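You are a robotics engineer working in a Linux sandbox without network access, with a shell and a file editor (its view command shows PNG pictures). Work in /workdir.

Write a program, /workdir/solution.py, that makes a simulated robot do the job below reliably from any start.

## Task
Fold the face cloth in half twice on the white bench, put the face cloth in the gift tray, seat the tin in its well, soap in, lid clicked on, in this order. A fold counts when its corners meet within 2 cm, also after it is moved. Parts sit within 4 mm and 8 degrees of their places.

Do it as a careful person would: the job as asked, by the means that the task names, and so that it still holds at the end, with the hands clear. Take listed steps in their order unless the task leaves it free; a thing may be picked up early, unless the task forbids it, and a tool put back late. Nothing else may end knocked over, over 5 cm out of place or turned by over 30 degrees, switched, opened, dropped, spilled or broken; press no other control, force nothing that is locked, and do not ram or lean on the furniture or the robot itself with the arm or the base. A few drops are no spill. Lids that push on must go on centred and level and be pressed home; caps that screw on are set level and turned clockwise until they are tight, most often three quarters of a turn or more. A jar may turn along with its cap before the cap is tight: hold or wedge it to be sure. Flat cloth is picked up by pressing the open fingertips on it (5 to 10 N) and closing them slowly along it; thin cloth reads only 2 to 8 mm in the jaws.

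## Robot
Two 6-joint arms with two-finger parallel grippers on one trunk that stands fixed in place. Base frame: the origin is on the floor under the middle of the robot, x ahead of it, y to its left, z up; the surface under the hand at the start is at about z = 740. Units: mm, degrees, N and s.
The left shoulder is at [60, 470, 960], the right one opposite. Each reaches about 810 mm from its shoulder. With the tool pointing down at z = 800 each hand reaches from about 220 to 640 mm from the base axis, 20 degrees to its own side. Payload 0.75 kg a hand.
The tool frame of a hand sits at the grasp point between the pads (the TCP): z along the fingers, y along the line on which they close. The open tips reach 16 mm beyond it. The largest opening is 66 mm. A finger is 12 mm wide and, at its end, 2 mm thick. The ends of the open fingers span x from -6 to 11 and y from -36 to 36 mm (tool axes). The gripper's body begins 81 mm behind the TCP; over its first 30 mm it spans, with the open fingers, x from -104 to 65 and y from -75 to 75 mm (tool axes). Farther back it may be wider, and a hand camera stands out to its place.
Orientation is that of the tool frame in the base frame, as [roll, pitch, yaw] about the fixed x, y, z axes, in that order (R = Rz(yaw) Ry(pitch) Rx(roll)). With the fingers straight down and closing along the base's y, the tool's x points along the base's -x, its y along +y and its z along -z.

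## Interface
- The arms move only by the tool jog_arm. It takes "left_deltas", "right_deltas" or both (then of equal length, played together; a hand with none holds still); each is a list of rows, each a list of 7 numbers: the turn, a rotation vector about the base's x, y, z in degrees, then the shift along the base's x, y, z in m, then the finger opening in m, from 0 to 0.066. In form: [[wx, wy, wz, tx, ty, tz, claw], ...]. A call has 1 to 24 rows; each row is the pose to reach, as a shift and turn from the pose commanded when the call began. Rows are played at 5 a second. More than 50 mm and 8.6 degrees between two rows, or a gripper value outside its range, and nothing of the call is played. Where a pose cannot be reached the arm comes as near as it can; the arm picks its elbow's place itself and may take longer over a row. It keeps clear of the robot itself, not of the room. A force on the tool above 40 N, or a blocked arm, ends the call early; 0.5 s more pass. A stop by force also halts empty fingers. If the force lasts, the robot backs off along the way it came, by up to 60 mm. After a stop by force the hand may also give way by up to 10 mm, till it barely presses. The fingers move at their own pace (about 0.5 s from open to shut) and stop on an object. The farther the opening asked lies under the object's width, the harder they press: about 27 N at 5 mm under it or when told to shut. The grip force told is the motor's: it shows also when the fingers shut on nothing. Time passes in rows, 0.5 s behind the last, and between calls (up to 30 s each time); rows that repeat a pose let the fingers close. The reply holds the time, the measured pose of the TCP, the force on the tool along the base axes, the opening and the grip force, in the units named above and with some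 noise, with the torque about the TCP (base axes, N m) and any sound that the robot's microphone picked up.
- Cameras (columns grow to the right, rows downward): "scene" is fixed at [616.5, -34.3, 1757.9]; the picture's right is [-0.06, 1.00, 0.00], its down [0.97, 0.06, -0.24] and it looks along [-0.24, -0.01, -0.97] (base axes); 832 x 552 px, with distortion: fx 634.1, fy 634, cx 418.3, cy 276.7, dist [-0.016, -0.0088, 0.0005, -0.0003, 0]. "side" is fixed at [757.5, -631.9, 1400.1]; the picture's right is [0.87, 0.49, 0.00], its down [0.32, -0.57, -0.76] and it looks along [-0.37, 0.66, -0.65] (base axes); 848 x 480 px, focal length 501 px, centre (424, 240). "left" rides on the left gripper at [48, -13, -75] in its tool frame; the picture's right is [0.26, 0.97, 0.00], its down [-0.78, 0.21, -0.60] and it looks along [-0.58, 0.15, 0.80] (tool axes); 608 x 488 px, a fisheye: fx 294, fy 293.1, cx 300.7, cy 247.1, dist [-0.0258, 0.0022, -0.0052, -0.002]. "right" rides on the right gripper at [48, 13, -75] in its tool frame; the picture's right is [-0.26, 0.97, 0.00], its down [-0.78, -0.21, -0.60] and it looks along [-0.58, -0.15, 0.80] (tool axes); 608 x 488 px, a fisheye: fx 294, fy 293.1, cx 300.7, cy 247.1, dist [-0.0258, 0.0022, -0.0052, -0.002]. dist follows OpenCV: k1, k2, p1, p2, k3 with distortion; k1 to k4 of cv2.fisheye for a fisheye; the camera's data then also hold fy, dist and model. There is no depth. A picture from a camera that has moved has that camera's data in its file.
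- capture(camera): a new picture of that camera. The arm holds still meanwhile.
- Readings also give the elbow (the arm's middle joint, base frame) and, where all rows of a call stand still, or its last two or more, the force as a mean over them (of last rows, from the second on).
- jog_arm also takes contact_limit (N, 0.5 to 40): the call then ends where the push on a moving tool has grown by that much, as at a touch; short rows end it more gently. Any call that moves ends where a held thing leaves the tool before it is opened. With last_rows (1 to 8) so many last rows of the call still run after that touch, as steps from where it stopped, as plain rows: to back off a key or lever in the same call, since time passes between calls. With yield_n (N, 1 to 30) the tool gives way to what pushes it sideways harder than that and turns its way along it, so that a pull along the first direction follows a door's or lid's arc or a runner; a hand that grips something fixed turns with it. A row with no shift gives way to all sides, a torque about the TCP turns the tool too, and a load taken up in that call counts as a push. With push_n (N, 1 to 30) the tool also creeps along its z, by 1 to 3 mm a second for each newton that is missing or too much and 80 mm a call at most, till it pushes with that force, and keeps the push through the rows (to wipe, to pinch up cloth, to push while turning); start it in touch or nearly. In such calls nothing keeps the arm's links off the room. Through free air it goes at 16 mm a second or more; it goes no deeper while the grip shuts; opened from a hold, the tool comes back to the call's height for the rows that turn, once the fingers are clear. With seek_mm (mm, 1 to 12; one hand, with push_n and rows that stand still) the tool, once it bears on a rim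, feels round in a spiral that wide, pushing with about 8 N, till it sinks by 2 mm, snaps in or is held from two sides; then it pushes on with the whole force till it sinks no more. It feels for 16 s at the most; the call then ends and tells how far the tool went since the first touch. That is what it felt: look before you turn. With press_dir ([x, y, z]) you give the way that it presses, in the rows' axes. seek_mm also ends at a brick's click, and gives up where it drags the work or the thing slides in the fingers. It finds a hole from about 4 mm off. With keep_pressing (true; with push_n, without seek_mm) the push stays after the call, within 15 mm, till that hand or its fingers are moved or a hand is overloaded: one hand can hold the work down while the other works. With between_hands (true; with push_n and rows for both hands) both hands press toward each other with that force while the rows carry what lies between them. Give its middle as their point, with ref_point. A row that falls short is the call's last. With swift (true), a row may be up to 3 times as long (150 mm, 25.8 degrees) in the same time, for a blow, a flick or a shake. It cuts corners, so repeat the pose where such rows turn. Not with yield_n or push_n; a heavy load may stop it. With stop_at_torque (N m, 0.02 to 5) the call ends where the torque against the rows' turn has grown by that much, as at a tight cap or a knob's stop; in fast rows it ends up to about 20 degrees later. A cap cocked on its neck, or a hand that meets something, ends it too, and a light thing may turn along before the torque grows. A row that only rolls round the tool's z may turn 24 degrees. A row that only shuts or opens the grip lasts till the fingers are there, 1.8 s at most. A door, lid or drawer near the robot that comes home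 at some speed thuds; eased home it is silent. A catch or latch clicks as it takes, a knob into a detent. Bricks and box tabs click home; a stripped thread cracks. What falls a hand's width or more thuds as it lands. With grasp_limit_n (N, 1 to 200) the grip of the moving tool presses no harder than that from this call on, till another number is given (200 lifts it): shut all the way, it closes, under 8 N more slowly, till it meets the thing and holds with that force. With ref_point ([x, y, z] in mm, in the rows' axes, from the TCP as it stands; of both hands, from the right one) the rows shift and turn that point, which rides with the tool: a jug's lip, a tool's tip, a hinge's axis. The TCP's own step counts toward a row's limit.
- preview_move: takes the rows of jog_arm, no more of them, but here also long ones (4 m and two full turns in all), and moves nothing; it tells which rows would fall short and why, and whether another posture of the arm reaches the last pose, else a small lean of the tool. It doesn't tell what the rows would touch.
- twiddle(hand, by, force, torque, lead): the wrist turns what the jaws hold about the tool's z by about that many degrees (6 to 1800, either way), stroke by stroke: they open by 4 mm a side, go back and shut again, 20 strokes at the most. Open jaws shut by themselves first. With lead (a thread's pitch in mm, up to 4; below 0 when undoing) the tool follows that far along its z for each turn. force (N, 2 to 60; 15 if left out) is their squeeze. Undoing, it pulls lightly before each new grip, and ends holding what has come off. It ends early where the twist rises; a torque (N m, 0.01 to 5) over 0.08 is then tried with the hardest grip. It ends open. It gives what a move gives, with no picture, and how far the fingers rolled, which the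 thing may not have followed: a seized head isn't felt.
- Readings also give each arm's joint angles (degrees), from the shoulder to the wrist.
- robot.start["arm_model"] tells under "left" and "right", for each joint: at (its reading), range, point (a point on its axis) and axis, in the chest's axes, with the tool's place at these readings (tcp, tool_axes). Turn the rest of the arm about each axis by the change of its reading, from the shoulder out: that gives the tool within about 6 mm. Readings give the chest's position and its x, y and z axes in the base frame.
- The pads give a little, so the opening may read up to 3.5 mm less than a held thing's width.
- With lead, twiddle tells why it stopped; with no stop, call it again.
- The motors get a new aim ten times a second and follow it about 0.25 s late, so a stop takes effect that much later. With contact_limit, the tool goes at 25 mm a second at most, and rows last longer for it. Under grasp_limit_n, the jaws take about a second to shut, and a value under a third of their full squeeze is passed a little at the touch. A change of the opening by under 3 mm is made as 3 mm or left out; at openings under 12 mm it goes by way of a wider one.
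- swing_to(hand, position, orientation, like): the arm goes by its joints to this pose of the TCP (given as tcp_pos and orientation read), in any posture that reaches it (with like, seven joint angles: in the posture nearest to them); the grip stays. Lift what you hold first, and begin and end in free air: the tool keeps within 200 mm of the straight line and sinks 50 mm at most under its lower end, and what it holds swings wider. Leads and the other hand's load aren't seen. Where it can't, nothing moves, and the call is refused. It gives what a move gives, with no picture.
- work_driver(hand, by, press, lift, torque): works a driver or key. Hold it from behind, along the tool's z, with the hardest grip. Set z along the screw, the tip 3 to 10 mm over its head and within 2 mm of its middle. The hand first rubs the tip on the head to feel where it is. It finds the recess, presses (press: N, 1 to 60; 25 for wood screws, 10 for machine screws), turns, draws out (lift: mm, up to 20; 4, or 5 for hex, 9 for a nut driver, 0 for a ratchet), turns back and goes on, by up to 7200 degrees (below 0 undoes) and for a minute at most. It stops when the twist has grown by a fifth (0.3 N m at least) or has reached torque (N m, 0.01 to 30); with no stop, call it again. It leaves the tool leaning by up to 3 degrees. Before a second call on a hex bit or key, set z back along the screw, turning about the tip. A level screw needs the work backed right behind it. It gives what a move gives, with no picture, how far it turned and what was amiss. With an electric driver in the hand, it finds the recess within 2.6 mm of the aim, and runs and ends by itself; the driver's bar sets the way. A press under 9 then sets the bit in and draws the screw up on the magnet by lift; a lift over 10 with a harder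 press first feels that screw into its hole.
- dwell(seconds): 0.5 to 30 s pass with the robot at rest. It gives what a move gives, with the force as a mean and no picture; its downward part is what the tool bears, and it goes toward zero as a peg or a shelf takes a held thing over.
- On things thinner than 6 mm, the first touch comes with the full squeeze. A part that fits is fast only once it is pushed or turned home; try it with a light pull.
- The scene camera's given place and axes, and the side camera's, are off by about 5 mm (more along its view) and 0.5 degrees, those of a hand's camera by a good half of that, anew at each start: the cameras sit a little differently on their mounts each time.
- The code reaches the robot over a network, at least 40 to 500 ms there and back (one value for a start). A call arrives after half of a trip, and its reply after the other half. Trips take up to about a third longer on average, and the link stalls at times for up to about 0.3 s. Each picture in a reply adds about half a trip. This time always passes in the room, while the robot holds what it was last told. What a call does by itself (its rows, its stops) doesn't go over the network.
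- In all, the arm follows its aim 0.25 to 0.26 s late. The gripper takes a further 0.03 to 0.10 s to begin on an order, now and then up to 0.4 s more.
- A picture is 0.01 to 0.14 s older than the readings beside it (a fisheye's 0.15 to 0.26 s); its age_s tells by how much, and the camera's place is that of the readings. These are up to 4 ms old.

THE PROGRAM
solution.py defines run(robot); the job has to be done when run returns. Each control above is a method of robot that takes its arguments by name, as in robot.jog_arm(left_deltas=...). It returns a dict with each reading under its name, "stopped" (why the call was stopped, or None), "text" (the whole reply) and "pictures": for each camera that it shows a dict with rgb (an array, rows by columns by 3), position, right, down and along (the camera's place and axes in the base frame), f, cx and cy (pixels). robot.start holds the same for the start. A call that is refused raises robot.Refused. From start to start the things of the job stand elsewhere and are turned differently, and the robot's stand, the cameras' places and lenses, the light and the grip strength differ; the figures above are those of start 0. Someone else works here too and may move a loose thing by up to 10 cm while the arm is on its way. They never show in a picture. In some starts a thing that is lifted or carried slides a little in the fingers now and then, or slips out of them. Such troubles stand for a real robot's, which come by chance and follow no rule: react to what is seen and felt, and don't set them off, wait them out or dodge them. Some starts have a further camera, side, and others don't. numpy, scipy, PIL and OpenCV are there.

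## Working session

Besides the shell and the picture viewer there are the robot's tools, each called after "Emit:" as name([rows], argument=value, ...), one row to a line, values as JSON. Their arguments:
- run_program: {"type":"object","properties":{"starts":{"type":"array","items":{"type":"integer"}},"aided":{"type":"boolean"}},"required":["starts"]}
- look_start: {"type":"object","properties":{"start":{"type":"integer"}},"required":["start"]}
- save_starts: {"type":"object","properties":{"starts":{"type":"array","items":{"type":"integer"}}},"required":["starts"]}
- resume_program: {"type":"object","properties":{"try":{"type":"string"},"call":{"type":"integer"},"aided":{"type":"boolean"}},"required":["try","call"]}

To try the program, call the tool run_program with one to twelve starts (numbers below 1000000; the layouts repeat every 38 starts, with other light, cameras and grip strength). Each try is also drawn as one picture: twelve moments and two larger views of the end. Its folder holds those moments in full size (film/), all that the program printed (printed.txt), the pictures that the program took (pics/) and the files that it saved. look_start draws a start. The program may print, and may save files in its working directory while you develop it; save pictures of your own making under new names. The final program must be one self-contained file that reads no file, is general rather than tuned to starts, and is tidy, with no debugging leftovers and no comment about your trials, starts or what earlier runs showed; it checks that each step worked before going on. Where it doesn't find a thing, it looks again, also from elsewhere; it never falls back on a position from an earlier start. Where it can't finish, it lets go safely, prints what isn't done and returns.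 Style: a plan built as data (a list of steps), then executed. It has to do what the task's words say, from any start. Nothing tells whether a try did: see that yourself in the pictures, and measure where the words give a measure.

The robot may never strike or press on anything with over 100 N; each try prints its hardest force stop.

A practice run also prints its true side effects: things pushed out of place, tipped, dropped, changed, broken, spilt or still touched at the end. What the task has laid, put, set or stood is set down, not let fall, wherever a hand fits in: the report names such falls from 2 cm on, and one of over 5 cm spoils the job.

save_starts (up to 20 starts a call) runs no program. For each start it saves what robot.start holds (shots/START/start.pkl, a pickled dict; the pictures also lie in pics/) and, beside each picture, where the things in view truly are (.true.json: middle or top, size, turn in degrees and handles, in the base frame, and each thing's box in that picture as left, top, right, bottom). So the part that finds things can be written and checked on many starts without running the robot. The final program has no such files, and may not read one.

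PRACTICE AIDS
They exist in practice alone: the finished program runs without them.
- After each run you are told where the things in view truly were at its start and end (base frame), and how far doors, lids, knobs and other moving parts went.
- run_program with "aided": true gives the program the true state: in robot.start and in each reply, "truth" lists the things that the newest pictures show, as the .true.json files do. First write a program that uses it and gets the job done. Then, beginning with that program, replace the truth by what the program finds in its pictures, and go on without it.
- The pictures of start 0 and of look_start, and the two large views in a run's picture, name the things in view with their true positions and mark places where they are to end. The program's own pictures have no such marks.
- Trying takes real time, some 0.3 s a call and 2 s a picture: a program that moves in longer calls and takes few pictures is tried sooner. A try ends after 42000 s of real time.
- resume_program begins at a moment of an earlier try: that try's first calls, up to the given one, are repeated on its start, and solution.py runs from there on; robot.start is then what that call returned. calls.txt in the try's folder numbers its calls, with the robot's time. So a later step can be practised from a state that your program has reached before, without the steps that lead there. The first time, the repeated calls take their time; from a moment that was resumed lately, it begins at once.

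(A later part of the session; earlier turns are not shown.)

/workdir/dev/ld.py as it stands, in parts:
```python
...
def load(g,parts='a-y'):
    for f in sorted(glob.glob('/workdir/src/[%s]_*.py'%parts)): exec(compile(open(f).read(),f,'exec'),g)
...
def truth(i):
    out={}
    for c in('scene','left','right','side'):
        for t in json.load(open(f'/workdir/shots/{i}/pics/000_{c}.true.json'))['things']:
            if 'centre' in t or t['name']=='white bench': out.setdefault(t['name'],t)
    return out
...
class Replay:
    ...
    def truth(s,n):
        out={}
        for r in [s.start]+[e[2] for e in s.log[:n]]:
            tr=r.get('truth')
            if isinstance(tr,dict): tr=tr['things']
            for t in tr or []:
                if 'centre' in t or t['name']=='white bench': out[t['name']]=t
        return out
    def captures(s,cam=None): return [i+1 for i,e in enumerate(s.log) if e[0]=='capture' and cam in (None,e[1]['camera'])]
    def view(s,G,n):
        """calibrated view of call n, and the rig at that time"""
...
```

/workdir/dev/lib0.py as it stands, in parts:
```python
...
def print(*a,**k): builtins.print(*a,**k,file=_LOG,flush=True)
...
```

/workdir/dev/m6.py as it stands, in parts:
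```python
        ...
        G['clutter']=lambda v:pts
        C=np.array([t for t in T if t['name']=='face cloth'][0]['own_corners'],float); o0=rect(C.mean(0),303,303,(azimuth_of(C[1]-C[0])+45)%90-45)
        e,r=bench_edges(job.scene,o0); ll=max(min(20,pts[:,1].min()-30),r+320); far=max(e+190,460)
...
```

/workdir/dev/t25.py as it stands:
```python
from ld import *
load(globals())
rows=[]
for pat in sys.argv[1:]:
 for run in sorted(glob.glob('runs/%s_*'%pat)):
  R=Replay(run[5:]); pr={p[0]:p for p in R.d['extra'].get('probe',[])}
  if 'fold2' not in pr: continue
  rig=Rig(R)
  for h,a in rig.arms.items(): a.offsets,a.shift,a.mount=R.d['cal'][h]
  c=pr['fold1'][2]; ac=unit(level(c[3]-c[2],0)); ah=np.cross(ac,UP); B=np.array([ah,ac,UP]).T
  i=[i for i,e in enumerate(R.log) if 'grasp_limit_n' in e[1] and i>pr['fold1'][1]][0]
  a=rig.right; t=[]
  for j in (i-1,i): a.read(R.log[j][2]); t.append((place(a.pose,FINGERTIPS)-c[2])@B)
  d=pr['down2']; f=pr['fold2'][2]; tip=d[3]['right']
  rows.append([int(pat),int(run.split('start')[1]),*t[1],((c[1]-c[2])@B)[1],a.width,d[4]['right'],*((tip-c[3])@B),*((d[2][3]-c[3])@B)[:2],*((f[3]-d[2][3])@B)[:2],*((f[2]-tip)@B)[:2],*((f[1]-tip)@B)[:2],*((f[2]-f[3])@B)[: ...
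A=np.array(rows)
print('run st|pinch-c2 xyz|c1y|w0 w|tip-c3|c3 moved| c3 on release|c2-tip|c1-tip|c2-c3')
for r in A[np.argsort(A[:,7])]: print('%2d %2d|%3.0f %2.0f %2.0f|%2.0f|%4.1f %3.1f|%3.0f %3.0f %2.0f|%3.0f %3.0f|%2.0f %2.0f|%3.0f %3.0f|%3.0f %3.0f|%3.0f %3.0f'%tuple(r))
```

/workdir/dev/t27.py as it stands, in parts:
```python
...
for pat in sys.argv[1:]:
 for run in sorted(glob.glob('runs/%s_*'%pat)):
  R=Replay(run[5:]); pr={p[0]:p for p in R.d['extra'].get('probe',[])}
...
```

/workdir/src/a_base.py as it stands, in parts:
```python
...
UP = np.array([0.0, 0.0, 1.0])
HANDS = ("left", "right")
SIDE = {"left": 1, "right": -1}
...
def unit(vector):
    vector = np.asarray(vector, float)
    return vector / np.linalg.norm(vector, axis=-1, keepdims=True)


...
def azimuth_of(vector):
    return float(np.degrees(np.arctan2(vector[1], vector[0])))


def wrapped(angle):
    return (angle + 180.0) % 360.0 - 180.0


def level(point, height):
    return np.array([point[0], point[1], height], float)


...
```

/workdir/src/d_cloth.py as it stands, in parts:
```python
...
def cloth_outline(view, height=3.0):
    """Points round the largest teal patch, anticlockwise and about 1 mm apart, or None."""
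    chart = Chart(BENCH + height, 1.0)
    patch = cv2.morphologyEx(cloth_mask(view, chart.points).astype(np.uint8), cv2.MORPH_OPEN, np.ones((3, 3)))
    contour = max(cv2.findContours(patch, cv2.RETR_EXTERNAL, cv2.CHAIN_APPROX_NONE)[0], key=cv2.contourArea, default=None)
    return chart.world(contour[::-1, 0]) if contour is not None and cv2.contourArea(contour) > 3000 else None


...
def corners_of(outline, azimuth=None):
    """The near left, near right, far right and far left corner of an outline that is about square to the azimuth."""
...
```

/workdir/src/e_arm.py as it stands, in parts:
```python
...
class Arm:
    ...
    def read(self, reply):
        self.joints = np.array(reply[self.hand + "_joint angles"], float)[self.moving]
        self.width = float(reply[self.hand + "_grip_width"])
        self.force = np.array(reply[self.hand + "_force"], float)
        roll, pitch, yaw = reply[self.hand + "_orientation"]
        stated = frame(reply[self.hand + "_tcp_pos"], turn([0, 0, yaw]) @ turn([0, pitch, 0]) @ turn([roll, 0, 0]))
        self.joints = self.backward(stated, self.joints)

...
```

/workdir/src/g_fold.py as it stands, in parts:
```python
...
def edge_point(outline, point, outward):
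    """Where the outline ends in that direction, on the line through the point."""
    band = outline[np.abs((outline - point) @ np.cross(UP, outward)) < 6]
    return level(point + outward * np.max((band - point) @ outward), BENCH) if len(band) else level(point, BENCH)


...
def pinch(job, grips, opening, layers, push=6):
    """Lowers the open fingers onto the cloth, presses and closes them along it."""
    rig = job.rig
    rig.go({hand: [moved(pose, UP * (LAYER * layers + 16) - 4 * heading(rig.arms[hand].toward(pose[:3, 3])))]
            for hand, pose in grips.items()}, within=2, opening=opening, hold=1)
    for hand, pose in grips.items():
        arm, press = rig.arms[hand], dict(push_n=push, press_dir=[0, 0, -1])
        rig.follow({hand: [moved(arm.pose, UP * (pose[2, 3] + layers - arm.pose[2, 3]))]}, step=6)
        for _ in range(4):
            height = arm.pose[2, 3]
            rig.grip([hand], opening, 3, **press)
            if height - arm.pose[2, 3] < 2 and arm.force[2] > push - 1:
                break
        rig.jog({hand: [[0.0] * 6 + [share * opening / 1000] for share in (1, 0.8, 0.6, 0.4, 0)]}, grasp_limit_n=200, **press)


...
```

Emit:
run_program(starts=[0,2,5,9,12,13,15,17,21,26,31,33], aided=true)

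```text
start 0: the program ran to its end; ended at 221 s after 121 calls; force stops 0; side effects: none; picture: runs/015_start0/film.png
truly, at the start (base frame, mm): face cloth middle [528.0, -172.0, 743.0], its own corners [[333.0, -66.0, 743.0], [420.0, -355.0, 743.0], [712.0, -274.0, 743.0], [626.0, 15.0, 743.0]], 100% lying open; white bench top [680.0, 190.0, 740.0], turned -90.0 degrees; gift tray top [572.0, 247.0, 745.0], turned -95.0 degrees; gift tray middle [569.0, 210.0, 754.0], turned -95.0 degrees; soap tin middle [330.0, 313.0, 760.0], turned -129.0 degrees; round soap middle [366.0, 205.0, 758.0], turned 90.0 degrees; soap tin lid middle [318.0, 130.0, 752.0], turned -172.0 degrees; tin board middle [366.0, 205.0, 743.0], turned -90.0 degrees; folded yellow t-shirt middle [504.0, 556.0, 775.0], turned -89.0 degrees
truly, at the end (base frame, mm): face cloth middle [571.0, 246.0, 762.0], its own corners [[635.0, 331.0, 768.0], [611.0, 309.0, 772.0], [639.0, 285.0, 775.0], [607.0, 354.0, 748.0]], 28% lying open; white bench top [680.0, 190.0, 740.0], turned -90.0 degrees; gift tray top [572.0, 252.0, 745.0], turned -95.0 degrees; gift tray middle [569.0, 214.0, 754.0], turned -95.0 degrees; soap tin middle [330.0, 313.0, 760.0], turned -129.0 degrees; round soap middle [366.0, 205.0, 758.0], turned 90.0 degrees; soap tin lid middle [318.0, 130.0, 752.0], turned -172.0 degrees; folded yellow t-shirt middle [504.0, 556.0, 775.0], turned -89.0 degrees; folded yellow t-shirt middle [521.0, 561.0, 755.0], turned -91.0 degrees; shirt board middle [510.0, 560.0, 743.0], turned -90.0 degrees; tin board middle [366.0, 205.0, 743.0], turned -90.0 degrees
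fold1|1 -2|-12 8 3 -3|-8 -5|8 -14|=18 11 -18|-8 -20|11 -32|=33 22 -21|-3 -26|11 -41|=42 28 -23|4 -45|32 -69|=76

start 2: the program ran to its end; ended at 227 s after 118 calls; force stops 0; side effects: none; picture: runs/015_start2/film.png
truly, at the start (base frame, mm): face cloth middle [535.0, -55.0, 743.0], its own corners [[354.0, 73.0, 743.0], [406.0, -224.0, 743.0], [706.0, -178.0, 743.0], [654.0, 119.0, 743.0]], 100% lying open; white bench top [680.0, 290.0, 740.0], turned -90.0 degrees; gift tray top [560.0, 337.0, 745.0], turned -95.0 degrees; gift tray middle [557.0, 300.0, 754.0], turned -95.0 degrees; soap tin middle [366.0, 395.0, 760.0], turned 90.0 degrees; round soap middle [366.0, 305.0, 758.0], turned 90.0 degrees; soap tin lid middle [340.0, 192.0, 752.0], turned 126.0 degrees; tin board middle [366.0, 305.0, 743.0], turned -90.0 degrees; folded yellow t-shirt middle [503.0, 656.0, 775.0], turned -89.0 degrees; folded yellow t-shirt middle [520.0, 661.0, 755.0], turned -91.0 degrees; shirt board middle [510.0, 660.0, 743.0], turned -90.0 degrees
truly, at the end (base frame, mm): face cloth middle [553.0, 324.0, 763.0], its own corners [[630.0, 383.0, 748.0], [627.0, 379.0, 765.0], [634.0, 361.0, 769.0], [615.0, 393.0, 762.0]], 24% lying open; white bench top [680.0, 290.0, 740.0], turned -90.0 degrees; gift tray top [559.0, 340.0, 745.0], turned -95.0 degrees; gift tray middle [556.0, 303.0, 754.0], turned -95.0 degrees; soap tin middle [366.0, 395.0, 760.0], turned 90.0 degrees; round soap middle [366.0, 305.0, 758.0], turned 90.0 degrees; soap tin lid middle [340.0, 192.0, 752.0], turned 126.0 degrees; tin board middle [366.0, 305.0, 743.0], turned -90.0 degrees; folded yellow t-shirt middle [503.0, 656.0, 775.0], turned -89.0 degrees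; folded yellow t-shirt middle [520.0, 661.0, 755.0], turned -91.0 degrees; shirt board middle [510.0, 660.0, 743.0], turned -90.0 degrees
fold1|3 0|1 8 5 0|8 -1|9 -12|=15 7 5|6 4|13 -6|=14 10 4|4 2|11 -13|=17 15 -10|12 -14|19 -32|=37

start 5: the program ran to its end; ended at 197 s after 119 calls; force stops 0; side effects: none; picture: runs/015_start5/film.png
truly, at the start (base frame, mm): face cloth middle [569.0, -114.0, 743.0], its own corners [[411.0, 41.0, 743.0], [414.0, -261.0, 743.0], [718.0, -263.0, 743.0], [714.0, 39.0, 743.0]], 100% lying open; white bench top [730.0, 290.0, 740.0], turned -90.0 degrees; gift tray top [622.0, 327.0, 745.0], turned -88.0 degrees; gift tray middle [623.0, 290.0, 754.0], turned -88.0 degrees; soap tin middle [409.0, 383.0, 760.0], turned 87.0 degrees; round soap middle [404.0, 293.0, 758.0], turned 87.0 degrees; soap tin lid middle [399.0, 203.0, 752.0], turned 87.0 degrees; tin board middle [404.0, 293.0, 743.0], turned -93.0 degrees
truly, at the end (base frame, mm): face cloth middle [638.0, 318.0, 761.0], its own corners [[717.0, 375.0, 766.0], [700.0, 361.0, 770.0], [716.0, 348.0, 756.0], [679.0, 405.0, 748.0]], 27% lying open; white bench top [730.0, 290.0, 740.0], turned -90.0 degrees; gift tray top [622.0, 327.0, 745.0], turned -88.0 degrees; gift tray middle [623.0, 290.0, 754.0], turned -88.0 degrees; soap tin middle [409.0, 383.0, 760.0], turned 87.0 degrees; round soap middle [404.0, 293.0, 758.0], turned 87.0 degrees; soap tin lid middle [399.0, 203.0, 752.0], turned 87.0 degrees; tin board middle [404.0, 293.0, 743.0], turned -93.0 degrees; folded yellow t-shirt middle [553.0, 656.0, 775.0], turned -89.0 degrees; folded yellow t-shirt middle [570.0, 661.0, 755.0], turned -91.0 degrees; shirt board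 middle [560.0, 660.0, 743.0], turned -90.0 degrees
fold1|3 -2|-20 3 3 -2|-14 0|11 -13|=28 12 -4|-9 -14|22 -23|=32 31 -27|12 -37|32 -55|=63 38 -30|21 -44|37 -57|=67

start 9: the program ran to its end; ended at 199 s after 111 calls; force stops 0; side effects: none; picture: runs/015_start9/film.png
truly, at the start (base frame, mm): face cloth middle [456.0, -69.0, 743.0], its own corners [[299.0, 87.0, 743.0], [300.0, -215.0, 743.0], [604.0, -219.0, 743.0], [602.0, 83.0, 743.0]], 100% lying open; white bench top [630.0, 290.0, 740.0], turned -90.0 degrees; gift tray top [520.0, 356.0, 745.0], turned -91.0 degrees; gift tray middle [519.0, 318.0, 754.0], turned -91.0 degrees; soap tin middle [289.0, 445.0, 759.0], turned -29.0 degrees; round soap middle [316.0, 305.0, 758.0], turned 90.0 degrees; soap tin lid middle [274.0, 185.0, 751.0], turned -123.0 degrees; tin board middle [316.0, 305.0, 743.0], turned -90.0 degrees; folded yellow t-shirt middle [453.0, 656.0, 775.0], turned -89.0 degrees; folded yellow t-shirt middle [470.0, 661.0, 755.0], turned -91.0 degrees; shirt board middle [460.0, 660.0, 743.0], turned -90.0 degrees
truly, at the end (base frame, mm): face cloth middle [518.0, 355.0, 763.0], its own corners [[577.0, 422.0, 749.0], [576.0, 425.0, 754.0], [591.0, 412.0, 773.0], [552.0, 437.0, 749.0]], 25% lying open; white bench top [630.0, 290.0, 740.0], turned -90.0 degrees; gift tray top [520.0, 356.0, 745.0], turned -91.0 degrees; gift tray middle [519.0, 319.0, 754.0], turned -91.0 degrees; soap tin middle [289.0, 445.0, 759.0], turned -29.0 degrees; round soap middle [316.0, 305.0, 758.0], turned 90.0 degrees; soap tin lid middle [274.0, 185.0, 751.0], turned -123.0 degrees; folded yellow t-shirt middle [453.0, 656.0, 775.0], turned -89.0 degrees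; tin board middle [316.0, 305.0, 743.0], turned -90.0 degrees; folded yellow t-shirt middle [470.0, 661.0, 755.0], turned -91.0 degrees; shirt board middle [460.0, 660.0, 743.0], turned -90.0 degrees
fold1|5 1|-3 5 6 0|11 0|16 -14|=21 31 -20|39 -24|43 -37|=56 22 -23|25 -21|35 -36|=50 25 -15|24 -12|39 -25|=46

start 12: the program ran to its end; ended at 227 s after 123 calls; force stops 0; side effects: none; picture: runs/015_start12/film.png
truly, at the start (base frame, mm): face cloth middle [496.0, -126.0, 743.0], its own corners [[314.0, 1.0, 743.0], [368.0, -296.0, 743.0], [668.0, -248.0, 743.0], [614.0, 49.0, 743.0]], 100% lying open; white bench top [680.0, 240.0, 740.0], turned -90.0 degrees; gift tray top [584.0, 296.0, 745.0], turned -96.0 degrees; gift tray middle [580.0, 259.0, 754.0], turned -96.0 degrees; soap tin middle [366.0, 345.0, 760.0], turned 90.0 degrees; round soap middle [366.0, 255.0, 758.0], turned 90.0 degrees; soap tin lid middle [332.0, 175.0, 752.0], turned -69.0 degrees; tin board middle [366.0, 255.0, 743.0], turned -90.0 degrees; folded yellow t-shirt middle [504.0, 606.0, 775.0], turned -89.0 degrees; folded yellow t-shirt middle [521.0, 611.0, 755.0], turned -91.0 degrees; shirt board middle [510.0, 610.0, 743.0], turned -90.0 degrees
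truly, at the end (base frame, mm): face cloth middle [610.0, 261.0, 765.0], its own corners [[674.0, 328.0, 748.0], [667.0, 313.0, 777.0], [694.0, 251.0, 785.0], [640.0, 365.0, 748.0]], 26% lying open; white bench top [680.0, 240.0, 740.0], turned -90.0 degrees; gift tray top [584.0, 299.0, 745.0], turned -96.0 degrees; gift tray middle [580.0, 262.0, 754.0], turned -96.0 degrees; soap tin middle [366.0, 345.0, 760.0], turned 90.0 degrees; round soap middle [366.0, 255.0, 758.0], turned 90.0 degrees; soap tin lid middle [332.0, 175.0, 752.0], turned -69.0 degrees; folded yellow t-shirt middle [504.0, 606.0, 775.0], turned -89.0 degrees; folded yellow t-shirt middle [521.0, 611.0, 755.0], turned -91.0 degrees; shirt board middle [510.0, 610.0, 743.0], turned -90.0 degrees; tin board middle [366.0, 255.0, 743.0], turned -90.0 degrees
fold1|8 -7|-10 -2 9 -7|4 -3|4 -27|=27 11 -10|10 -6|11 -37|=38 11 -5|8 -24|25 -63|=67 34 -37|27 -52|54 -114|=126

start 13: the program ran to its end; ended at 261 s after 142 calls; force stops 0; side effects: none; picture: runs/015_start13/film.png
truly, at the start (base frame, mm): face cloth middle [450.0, -85.0, 743.0], its own corners [[250.0, 11.0, 743.0], [351.0, -273.0, 743.0], [639.0, -177.0, 743.0], [538.0, 107.0, 743.0]], 100% lying open; white bench top [630.0, 290.0, 740.0], turned -90.0 degrees; gift tray top [538.0, 345.0, 745.0], turned -96.0 degrees; gift tray middle [534.0, 308.0, 754.0], turned -96.0 degrees; soap tin middle [283.0, 389.0, 760.0], turned 67.0 degrees; round soap middle [313.0, 313.0, 758.0], turned 89.0 degrees; soap tin lid middle [292.0, 196.0, 752.0], turned 141.0 degrees; tin board middle [313.0, 313.0, 743.0], turned -91.0 degrees; folded yellow t-shirt middle [453.0, 656.0, 775.0], turned -89.0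 degrees
truly, at the end (base frame, mm): face cloth middle [537.0, 343.0, 762.0], its own corners [[619.0, 388.0, 760.0], [614.0, 399.0, 757.0], [614.0, 385.0, 781.0], [599.0, 391.0, 751.0]], 24% lying open; white bench top [630.0, 290.0, 740.0], turned -90.0 degrees; gift tray top [538.0, 346.0, 745.0], turned -96.0 degrees; gift tray middle [534.0, 308.0, 754.0], turned -96.0 degrees; soap tin middle [283.0, 389.0, 760.0], turned 67.0 degrees; round soap middle [313.0, 313.0, 758.0], turned 89.0 degrees; soap tin lid middle [292.0, 196.0, 752.0], turned 141.0 degrees; tin board middle [313.0, 313.0, 743.0], turned -91.0 degrees; folded yellow t-shirt middle [453.0, 656.0, 775.0], turned -89.0 degrees; folded yellow t-shirt middle [470.0, 661.0, 755.0], turned -91.0 degrees; shirt board middle [460.0, 660.0, 743.0], turned -90.0 degrees
fold1|6 4|4 6 8 3|15 9|12 -3|=17 8 7|8 15|11 8|=17 10 -1|5 10|10 -5|=15 20 -3|15 8|15 -6|=20

start 15: the program ran to its end; ended at 216 s after 137 calls; force stops 0; side effects: none; picture: runs/015_start15/film.png
truly, at the start (base frame, mm): face cloth middle [480.0, -226.0, 743.0], its own corners [[315.0, -78.0, 743.0], [332.0, -380.0, 743.0], [636.0, -368.0, 743.0], [618.0, -66.0, 743.0]], 100% lying open; white bench top [680.0, 190.0, 740.0], turned -90.0 degrees; gift tray top [572.0, 248.0, 745.0], turned -85.0 degrees; gift tray middle [575.0, 211.0, 754.0], turned -85.0 degrees; soap tin middle [332.0, 336.0, 760.0], turned -1.0 degrees; round soap middle [349.0, 231.0, 758.0], turned 88.0 degrees; soap tin lid middle [347.0, 141.0, 752.0], turned 88.0 degrees; tin board middle [349.0, 231.0, 743.0], turned -92.0 degrees; folded yellow t-shirt middle [503.0, 556.0, 775.0], turned -89.0 degrees;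 folded yellow t-shirt middle [520.0, 561.0, 755.0], turned -91.0 degrees
truly, at the end (base frame, mm): face cloth middle [576.0, 228.0, 764.0], its own corners [[624.0, 291.0, 750.0], [617.0, 301.0, 754.0], [642.0, 291.0, 762.0], [608.0, 292.0, 763.0]], 24% lying open; white bench top [680.0, 190.0, 740.0], turned -90.0 degrees; gift tray top [571.0, 249.0, 745.0], turned -84.0 degrees; gift tray middle [575.0, 212.0, 754.0], turned -84.0 degrees; soap tin middle [332.0, 336.0, 760.0], turned -1.0 degrees; round soap middle [349.0, 231.0, 758.0], turned 88.0 degrees; soap tin lid middle [347.0, 141.0, 752.0], turned 88.0 degrees; folded yellow t-shirt middle [503.0, 556.0, 775.0], turned -89.0 degrees; folded yellow t-shirt middle [520.0, 561.0, 755.0], turned -91.0 degrees; shirt board middle [510.0, 560.0, 743.0], turned -90.0 degrees; tin board middle [349.0, 231.0, 743.0], turned -92.0 degrees
fold1|12 -1|-5 4 15 -1|9 5|18 -8|=19 14 2|10 10|24 -2|=24 20 -6|10 5|30 -6|=30 16 -1|9 9|34 -1|=34

start 17: the program ran to its end; ended at 210 s after 123 calls; force stops 0; side effects: none; picture: runs/015_start17/film.png
truly, at the start (base frame, mm): face cloth middle [486.0, -248.0, 743.0], its own corners [[281.0, -165.0, 743.0], [399.0, -442.0, 743.0], [681.0, -328.0, 743.0], [562.0, -51.0, 743.0]], 100% lying open; white bench top [630.0, 140.0, 740.0], turned -90.0 degrees; gift tray top [530.0, 193.0, 745.0], turned -90.0 degrees; gift tray middle [530.0, 156.0, 754.0], turned -90.0 degrees; soap tin middle [291.0, 289.0, 760.0], turned -168.0 degrees; round soap middle [316.0, 155.0, 758.0], turned 90.0 degrees; soap tin lid middle [300.0, 79.0, 752.0], turned -33.0 degrees; tin board middle [316.0, 155.0, 743.0], turned -90.0 degrees; folded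 yellow t-shirt middle [454.0, 506.0, 775.0], turned -89.0 degrees; folded yellow t-shirt middle [471.0, 511.0, 755.0], turned -91.0 degrees; shirt board middle [460.0, 510.0, 743.0], turned -90.0 degrees
truly, at the end (base frame, mm): face cloth middle [535.0, 184.0, 765.0], its own corners [[586.0, 247.0, 752.0], [575.0, 262.0, 762.0], [590.0, 247.0, 768.0], [539.0, 220.0, 759.0]], 22% lying open; white bench top [630.0, 140.0, 740.0], turned -90.0 degrees; gift tray top [529.0, 200.0, 745.0], turned -90.0 degrees; gift tray middle [529.0, 162.0, 754.0], turned -90.0 degrees; soap tin middle [291.0, 289.0, 760.0], turned -168.0 degrees; round soap middle [316.0, 155.0, 758.0], turned 90.0 degrees; soap tin lid middle [300.0, 79.0, 752.0], turned -33.0 degrees; folded yellow t-shirt middle [454.0, 506.0, 775.0], turned -89.0 degrees; folded yellow t-shirt middle [471.0, 511.0, 755.0], turned -91.0 degrees; shirt board middle [460.0, 510.0, 743.0], turned -90.0 degrees; tin board middle [316.0, 155.0, 743.0], turned -90.0 degrees
fold1|11 3|-9 4 12 2|6 3|16 -11|=19 26 -21|23 -19|27 -33|=42 38 5|30 14|41 -2|=41 47 27|36 42|51 27|=57

start 21: the program ran to its end; ended at 224 s after 128 calls; force stops 0; side effects: none; picture: runs/015_start21/film.png
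truly, at the start (base frame, mm): face cloth middle [504.0, -21.0, 743.0], its own corners [[371.0, 157.0, 743.0], [328.0, -142.0, 743.0], [628.0, -191.0, 743.0], [671.0, 108.0, 743.0]], 100% lying open; white bench top [680.0, 340.0, 740.0], turned -90.0 degrees; gift tray top [582.0, 378.0, 745.0], turned -105.0 degrees; gift tray middle [573.0, 342.0, 754.0], turned -105.0 degrees; soap tin middle [313.0, 427.0, 759.0], turned -143.0 degrees; round soap middle [361.0, 349.0, 758.0], turned 91.0 degrees; soap tin lid middle [306.0, 267.0, 751.0], turned -110.0 degrees; tin board middle [361.0, 349.0, 743.0], turned -89.0 degrees
truly, at the end (base frame, mm): face cloth middle [579.0, 381.0, 764.0], its own corners [[667.0, 407.0, 755.0], [668.0, 415.0, 757.0], [668.0, 394.0, 781.0], [658.0, 414.0, 748.0]], 24% lying open; white bench top [680.0, 340.0, 740.0], turned -90.0 degrees; gift tray top [582.0, 379.0, 745.0], turned -105.0 degrees; gift tray middle [573.0, 343.0, 754.0], turned -105.0 degrees; soap tin middle [313.0, 427.0, 759.0], turned -143.0 degrees; round soap middle [361.0, 349.0, 758.0], turned 91.0 degrees; soap tin lid middle [306.0, 267.0, 751.0], turned -110.0 degrees; tin board middle [361.0, 349.0, 743.0], turned -89.0 degrees; folded yellow t-shirt middle [503.0, 706.0, 775.0], turned -89.0 degrees; folded yellow t-shirt middle [520.0, 711.0, 755.0], turned -91.0 degrees; shirt board middle [510.0, 710.0, 743.0], turned -90.0 degrees
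fold1|8 4|4 1 9 2|11 5|6 -10|=15 8 0|13 10|9 -5|=16 7 -2|9 9|8 -3|=12 9 -7|10 1|10 -20|=22

start 26: the program ran to its end; ended at 216 s after 115 calls; force stops 0; side effects: none; picture: runs/015_start26/film.png
truly, at the start (base frame, mm): face cloth middle [521.0, -64.0, 743.0], its own corners [[360.0, 88.0, 743.0], [369.0, -214.0, 743.0], [673.0, -210.0, 743.0], [663.0, 92.0, 743.0]], 100% lying open; white bench top [680.0, 290.0, 740.0], turned -90.0 degrees; gift tray top [568.0, 325.0, 745.0], turned -91.0 degrees; gift tray middle [567.0, 288.0, 754.0], turned -91.0 degrees; soap tin middle [337.0, 445.0, 760.0], turned -170.0 degrees; round soap middle [355.0, 335.0, 758.0], turned 90.0 degrees; soap tin lid middle [335.0, 206.0, 752.0], turned -51.0 degrees; tin board middle [355.0, 335.0, 743.0], turned -90.0 degrees; folded yellow t-shirt middle [503.0, 656.0, 775.0], turned -89.0 degrees
truly, at the end (base frame, mm): face cloth middle [570.0, 309.0, 765.0], its own corners [[641.0, 370.0, 748.0], [629.0, 377.0, 755.0], [636.0, 355.0, 768.0], [611.0, 385.0, 748.0]], 24% lying open; white bench top [680.0, 290.0, 740.0], turned -90.0 degrees; gift tray top [568.0, 326.0, 745.0], turned -91.0 degrees; gift tray middle [567.0, 288.0, 754.0], turned -91.0 degrees; soap tin middle [337.0, 445.0, 760.0], turned -170.0 degrees; round soap middle [355.0, 335.0, 758.0], turned 90.0 degrees; soap tin lid middle [335.0, 206.0, 752.0], turned -51.0 degrees; tin board middle [355.0, 335.0, 743.0], turned -90.0 degrees; folded yellow t-shirt middle [503.0, 656.0, 775.0], turned -89.0 degrees; folded yellow t-shirt middle [520.0, 661.0, 755.0], turned -91.0 degrees; shirt board middle [510.0, 660.0, 743.0], turned -90.0 degrees
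fold1|9 -2|2 1 10 -2|11 0|10 -15|=18 10 1|3 -1|7 -24|=25 15 -2|10 -1|9 -30|=31 30 -15|18 -8|25 -30|=39

start 31: the program ran to its end; ended at 240 s after 120 calls; force stops 0; side effects: none; picture: runs/015_start31/film.png
truly, at the start (base frame, mm): face cloth middle [434.0, -138.0, 743.0], its own corners [[293.0, 33.0, 743.0], [265.0, -268.0, 743.0], [566.0, -302.0, 743.0], [594.0, -1.0, 743.0]], 100% lying open; white bench top [630.0, 240.0, 740.0], turned -90.0 degrees; gift tray top [518.0, 281.0, 745.0], turned -93.0 degrees; gift tray middle [516.0, 243.0, 754.0], turned -93.0 degrees; soap tin middle [284.0, 339.0, 760.0], turned 95.0 degrees; round soap middle [307.0, 265.0, 758.0], turned 86.0 degrees; soap tin lid middle [301.0, 175.0, 752.0], turned 86.0 degrees; tin board middle [307.0, 265.0, 743.0], turned -94.0 degrees; folded yellow t-shirt middle [453.0, 606.0, 775.0], turned -89.0 degrees; folded yellow t-shirt middle [470.0, 611.0, 755.0], turned -91.0 degrees; shirt board middle [460.0, 610.0, 743.0], turned -90.0 degrees
truly, at the end (base frame, mm): face cloth middle [519.0, 282.0, 764.0], its own corners [[599.0, 326.0, 755.0], [592.0, 335.0, 764.0], [598.0, 318.0, 771.0], [580.0, 325.0, 751.0]], 22% lying open; white bench top [630.0, 240.0, 740.0], turned -90.0 degrees; gift tray top [518.0, 281.0, 745.0], turned -93.0 degrees; gift tray middle [516.0, 243.0, 754.0], turned -93.0 degrees; soap tin middle [284.0, 339.0, 760.0], turned 95.0 degrees; round soap middle [307.0, 265.0, 758.0], turned 86.0 degrees; soap tin lid middle [301.0, 175.0, 752.0], turned 86.0 degrees; folded yellow t-shirt middle [453.0, 606.0, 775.0], turned -89.0 degrees; folded yellow t-shirt middle [470.0, 611.0, 755.0], turned -91.0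 degrees; shirt board middle [460.0, 610.0, 743.0], turned -90.0 degrees; tin board middle [307.0, 265.0, 743.0], turned -94.0 degrees
fold1|9 1|1 1 9 0|6 12|6 1|=13 15 -2|6 10|10 3|=15 12 -14|13 -6|14 -20|=24 19 1|12 10|18 -7|=19

start 33: the program ran to its end; ended at 208 s after 124 calls; force stops 0; side effects: none; picture: runs/015_start33/film.png
truly, at the start (base frame, mm): face cloth middle [501.0, -93.0, 743.0], its own corners [[333.0, 51.0, 743.0], [356.0, -250.0, 743.0], [660.0, -232.0, 743.0], [635.0, 69.0, 743.0]], 100% lying open; white bench top [680.0, 290.0, 740.0], turned -90.0 degrees; gift tray top [561.0, 332.0, 745.0], turned -86.0 degrees; gift tray middle [564.0, 294.0, 754.0], turned -86.0 degrees; soap tin middle [341.0, 411.0, 760.0], turned -123.0 degrees; round soap middle [348.0, 309.0, 758.0], turned 87.0 degrees; soap tin lid middle [343.0, 219.0, 752.0], turned 87.0 degrees; tin board middle [348.0, 309.0, 743.0], turned -93.0 degrees; folded yellow t-shirt middle [504.0, 656.0, 775.0], turned -89.0 degrees; folded yellow t-shirt middle [521.0, 661.0, 755.0], turned -91.0 degrees; shirt board middle [510.0, 660.0, 743.0], turned -90.0 degrees
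truly, at the end (base frame, mm): face cloth middle [566.0, 339.0, 761.0], its own corners [[620.0, 403.0, 751.0], [615.0, 418.0, 752.0], [622.0, 406.0, 764.0], [577.0, 430.0, 753.0]], 25% lying open; white bench top [680.0, 290.0, 740.0], turned -90.0 degrees; gift tray top [561.0, 332.0, 745.0], turned -86.0 degrees; gift tray middle [564.0, 294.0, 754.0], turned -86.0 degrees; soap tin middle [341.0, 411.0, 760.0], turned -123.0 degrees; round soap middle [348.0, 309.0, 758.0], turned 87.0 degrees; soap tin lid middle [343.0, 219.0, 752.0], turned 87.0 degrees; tin board middle [348.0, 309.0, 743.0], turned -93.0 degrees; folded yellow t-shirt middle [504.0, 656.0, 775.0], turned -89.0 degrees; folded yellow t-shirt middle [521.0, 661.0, 755.0], turned -91.0 degrees; shirt board middle [510.0, 660.0, 743.0], turned -90.0 degrees
fold1|3 1|-1 1 5 1|7 8|11 -4|=12 23 -15|32 -7|32 -18|=36 35 -28|38 -14|43 -27|=50 43 -27|38 -12|45 -24|=51
```

```bash
cd /workdir; python3 dev/t23.py 015; python3 dev/t25.py 015; grep -h "ends" runs/015_start{0,5,12,17}/out.txt | sed 's/np.float64//g' | cut -c1-120
```

```text
run st h | in0 in1 lat0 lat1 z | w0 w1 w2 | dist tip-far unroll lat | ex ey
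15 15 1|  4   7  20  19  4| 2.5 2.4 2.4|265 -29  17  24| -5   4
15  2 1|  5  11  19  20 -0| 2.6 2.6 2.6|258 -25  25  10|  1   8
15 17 1|  3   7  20  20  2| 3.6 3.0 3.0|262 -32  25  10| -9   4
15 12 0| 13  18  18  19  1| 6.5 6.1 3.4|242 -31  41  -0|  8  -7
15  5 1|  3   2  21  23  0| 7.0 3.2 3.5|269 -38  17  14|-20   3
15  9 1|  6   9  16  16 -2| 3.7 3.5 3.5|251 -35  32  11| -3   5
15  0 1|  8  12  19  19 -0| 4.7 4.4 3.6|259 -31  18  10|-12   8
15 26 1|  8  12  22  23 -1| 6.8 3.8 3.8|248 -36  39  21|  2   1
15 12 1|  9  14  18  21  1| 3.8 3.8 3.8|249 -28  17  22|-10  -2
15 15 0|  8  12  17  20  2| 4.1 3.8 3.9|241 -35  51   5| 12  -1
15 17 0| 11  15  18  21 -1| 4.2 4.2 3.9|246 -30  41  22| 11   3
15  2 0| 12  16  17  18  2| 4.0 4.0 4.0|245 -34  37  13|  3   0
15 31 1| 11  14  19  19 -3| 4.0 4.0 4.0|244 -33  34  17|  1   1
15 31 0| 13  18  19  20  2| 4.0 4.0 4.0|243 -26  37  13|  9   1
15  5 0| 11  15  16  17  1| 4.2 4.0 4.0|243 -31  36  13|  3  -2
15 13 1|  7  11  21  21  0| 4.3 4.3 4.2|251 -35  38   8|  4   6
15  9 0| 12  14  17  19  1| 4.2 4.2 4.2|241 -31  38  16|  5   1
15 13 0| 13  17  15  18  3| 4.5 4.3 4.3|242 -26  35  20|  6   4
15 33 1|  5   9  20  20 -0| 4.9 4.9 4.8|245 -38  37  14| -1   1
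15 21 1| 10  13  17  18 -3| 5.5 5.0 5.0|246 -32  37  19|  4   1
15  0 0| 12  19  14  16  2| 5.7 5.5 5.5|245 -31  32   9|  1  -2
15 21 0| 14  18  20  21  2| 5.9 5.7 5.7|244 -33  41  12|  8   4
15 33 0|  9  12  13  14  2| 6.2 5.5 5.7|244 -35  38   9|  3   1
15 26 0| 11  17  16  17 -0| 6.2 5.9 5.9|242 -30  40  11|  9  -2
run st|pinch-c2 xyz|c1y|w0 w|tip-c3|c3 moved| c3 on release|c2-tip|c1-tip|c2-c3
15 21|-71 21 -1| 1| 8.1 5.9|-62 -53 17|  1 -14|178 428|249 464|250 476|  8  -3
15  2|-75 24  0| 8| 7.3 5.9|-67 -57 16|  0 -16|193 367|270 395|264 410| 10 -14
15  9|-78 22 -0| 5| 8.5 6.1|-63 -55 15|  2 -15|130 441|229 444|219 459| 34 -37
15 33|-85 18  1| 1| 6.9 6.1|-100 -44 18|-26  -6|164 399|280 410|275 423| 43 -27
15 15|-76 22  5| 4| 7.6 6.2|-69 -50 17|-14 -11|182 278|266 308|247 321| 29  -9
15 31|-70 19 -2| 1| 7.9 6.5|-64 -53 18|  2 -14|152 321|231 339|230 353| 14 -20
15  5|-77 27  2| 5| 8.8 6.5|-66 -52 18|  1 -13|219 351|311 331|293 351| 26 -58
15 13|-71 20  2| 6| 9.4 6.6|-64 -58 17|  3 -18|212 360|288 393|285 409|  9  -6
15 17|-75 21  3| 5| 8.4 6.6|-60 -54 18|  1 -17|154 244|256 275|247 292| 41  -6
15  0|-72 22  0| 9| 8.3 6.8|-64 -56 17|  0 -13|209 306|281 307|268 323|  8 -42
15 26|-75 24 -0| 1| 9.2 7.3|-64 -52 17|  2 -14|195 369|268 376|270 405|  8 -30
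15 12|-72 22  2|-2|11.8 7.6|-53 -32 18|  8  11|195 364|279 343|263 382| 22 -64
ends {'left': 3.0, 'right': 1.5} {'left': (0.0), 'right': (0.0)}
ends {'left': 2.5, 'right': 3.0} {'left': (0.0), 'right': (0.0)}
ends {'left': 2.5, 'right': 4.5} {'left': (0.0), 'right': (0.0)}
ends {'left': 5.5, 'right': 6.0} {'left': (0.0), 'right': (0.0)}
ends {'left': -1.0, 'right': -4.0} {'left': (0.0), 'right': (0.0)}
```

```bash
cd /workdir; cat > dev/t29.py <<'E'
from ld import *
load(globals())
I=lambda a:' '.join('%3d'%round(x) for x in np.ravel(a))
for run in sorted(glob.glob('runs/%s_*'%sys.argv[1])):
  R=Replay(run[5:]); cl=[i for i,e in enumerate(R.log) if 'grasp_limit_n' in e[1]][:2]
  n=[k for k in R.captures('scene') if k<cl[0]][-1]; v,rig=R.view(globals(),n)
  T=R.truth(0); W=R.d['tray'][:3,3]-level(T['gift tray']['centre'],740)
  c=np.array(T['face cloth']['own_corners'],float)+W; an=np.degrees(np.arctan2(*(c-c.mean(0))[:,[1,0]].T)); c=c[[int(np.argmin(np.abs(wrapped(an-t)))) for t in (135,-135,-45,45)]]
  ac=unit(c[0]-c[1]); ah=np.cross(ac,UP); o=cloth_outline(v); cs=corners_of(o); out=[]
  for k,(h,i) in enumerate(zip(HANDS,cl)):
    e=edge_point(o,cs[k]-SIDE[h]*ac*20,-ah); a=rig.arms[h]; t=[]
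    js=[j for j in range(n,i+1) if h+'_deltas' in R.log[j][1]]; p=[j for j in js if 'push_n' in R.log[j][1]]; f=js.index(p[0])
    for j in (js[f-2],js[f-1],p[-2],p[-1]): a.read(R.log[j][2]); t.append((a.tips-e)@ah)
    out+=[I([(cs[k]-c[k])@ah,(e-c[k])@ah]),I(t)]
  print('%2s'%run.split('start')[1],*out,I(azimuth_of(ah)),sep='|')
E
python3 dev/t29.py 015
```

```text
 0| -1   1| 12  11  11  18| -2  -1|  8   8   9  12| 17
12| -1   1| 13  12  12  17| -1   0| 11   8   9  14| 10
13| -2   0| 13  13  13  18| -4  -3|  9   9   9  14| 20
15| -7  -5| 12  12  13  17|-10  -8| 10  11  12  15|  3
17| -4  -2| 12  13  13  17| -6  -4|  8   7   7  11| 23
 2| -3  -1| 12  13  13  17| -6  -5| 10  10  10  16| 10
21| -1   1| 10  12  13  18| -2   0| 11   9  10  13| -8
26| -2   0| 10  10  12  18| -4  -2| 11  10  11  14|  2
31|  0   2| 11  11  12  17| -1   1| 11   9  10  13| -5
33| -4  -2| 11  11  11  15| -7  -6|  9  11  11  15|  4
 5| -4  -3| 12  11  13  17| -7  -5|  9   7   8   7|  1
 9| -3   0| 12  13  13  15| -5  -3| 10   9   9  13|  0
```

```bash
cd /workdir; sed -i "s/pr={p\[0\]:p for p in R.d\['extra'\].get('probe',\[\])}/pr={p[0]:p for p in R.d['extra'].get('probe',[])[::-1]}/" dev/t25.py; python3 dev/t25.py 015;  cat > dev/t30.py <<'E'
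from ld import *
load(globals())
I=lambda a:' '.join('%3d'%round(x) for x in np.ravel(a))
for run in sorted(glob.glob('runs/%s_*'%sys.argv[1])):
  R=Replay(run[5:]); pr=R.d['extra']['probe']; d=[p for p in pr if p[0]=='down2'][0]; f=[p for p in pr if p[0]=='fold2'][0]; A=[p for p in pr if p[0]=='aim2']; t=d[3]['right']
  print('%2s'%run.split('start')[1],len(A),'seen-c3',I((A[-1][5][0]-d[2][3])[:2]),'c0-c3',I((d[2][0]-d[2][3])[:2]),'gap',I(A[-1][5][1]),'held c2',I(d[2][2]-t),'c1',I(d[2][1]-t),'end c2',I(f[2][2]-level(t,740)),'c1',I(f[2][1]-level(t,740)),sep='|')
E
python3 dev/t30.py 015
```

```text
run st|pinch-c2 xyz|c1y|w0 w|tip-c3|c3 moved| c3 on release|c2-tip|c1-tip|c2-c3
15 21|-71 21 -1| 1| 8.1 5.9|-62 -53 17|  1 -14| 0  0| 70  29| 74  44|  6 -10
15  2|-75 24  0| 8| 7.3 5.9|-67 -57 16|  0 -16| 0  0| 75  29| 75  40|  8 -12
15  9|-78 22 -0| 5| 8.5 6.1|-63 -55 15|  2 -15|-1 -2| 79  23| 75  37| 16 -14
15 33|-85 18  1| 1| 6.9 6.1|-100 -44 18|-26  -6| 0  0| 84  35| 81  47| 11  -4
15 15|-76 22  5| 4| 7.6 6.2|-69 -50 17|-14 -11|-5 -8| 67  22| 60  36| 17 -10
15 31|-70 19 -2| 1| 7.9 6.5|-64 -53 18|  2 -14| 0  0| 71  39| 72  50|  6   1
15  5|-77 27  2| 5| 8.8 6.5|-66 -52 18|  1 -13| 0  2| 76  27| 53  42|  9 -14
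15 13|-71 20  2| 6| 9.4 6.6|-64 -58 17|  3 -18| 0  0| 79  35| 83  47| 12  -4
15 17|-75 21  3| 5| 8.4 6.6|-60 -54 18|  1 -17|-0 -2| 76  23| 67  38| 15 -13
15  0|-72 22  0| 9| 8.3 6.8|-64 -56 17|  0 -13| 0  0| 71  29| 56  39|  7 -15
15 26|-75 24 -0| 1| 9.2 7.3|-64 -52 17|  2 -14| 0  0| 75  23| 76  38| 10 -15
15 12|-72 22  2|-2|11.8 7.6|-53 -32 18|  8  11| 0  0| 64  16| 65  40|  3 -27
 0|2|seen-c3|  5  -1|c0-c3|  3  -3|gap| -1   2   2|held c2| 60 -16  31|c1| 53  26  22|end c2| 69  34  23|c1| 53  43  15
12|5|seen-c3|  9  -7|c0-c3|  8  -7|gap|  1   4   1|held c2| 33  -5  38|c1| 57  10  33|end c2| 64  19  23|c1| 64  43  12
13|5|seen-c3|  6   0|c0-c3|  6   3|gap|  3  -2   4|held c2| 64 -12  27|c1| 62  40  29|end c2| 74  44  24|c1| 77  56  14
15|5|seen-c3| 22  -3|c0-c3| 13  -1|gap| -4  -1   2|held c2| 67  -6  21|c1| 52  44  10|end c2| 65  28  23|c1| 56  41   8
17|2|seen-c3| 10   0|c0-c3| 12   2|gap| -1   1   1|held c2| 63 -11  33|c1| 55  39  15|end c2| 73  30  21|c1| 63  44  14
 2|2|seen-c3|  4  -1|c0-c3|  5   0|gap|  0   2   3|held c2| 62 -15  35|c1| 68  34  21|end c2| 74  33  23|c1| 73  44  14
21|3|seen-c3| 10  -1|c0-c3|  9   2|gap|  2   0   2|held c2| 59 -26  24|c1| 71  19  34|end c2| 71  26  24|c1| 76  41  14
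26|2|seen-c3|  8   0|c0-c3|  9  -2|gap|  0   2   2|held c2| 58 -31  26|c1| 65   7  40|end c2| 75  24  22|c1| 76  39  15
31|5|seen-c3| 11  -2|c0-c3|  8   0|gap|  2   0   1|held c2| 59 -27  19|c1| 64  30  33|end c2| 71  41  21|c1| 71  52  12
33|5|seen-c3|  4  -2|c0-c3|  3   0|gap|  1  -1   1|held c2| 71 -28  29|c1| 72  33  27|end c2| 84  35  21|c1| 80  47  14
 5|2|seen-c3|  4   0|c0-c3|  3  -1|gap| -2   0   1|held c2| 61 -25  30|c1| 51  20  31|end c2| 73  35  17|c1| 48  48  15
 9|2|seen-c3|  6  -1|c0-c3|  5  -1|gap| -2   2   4|held c2| 68  -6  35|c1| 69  26  29|end c2| 79  26  22|c1| 74  40  14
```

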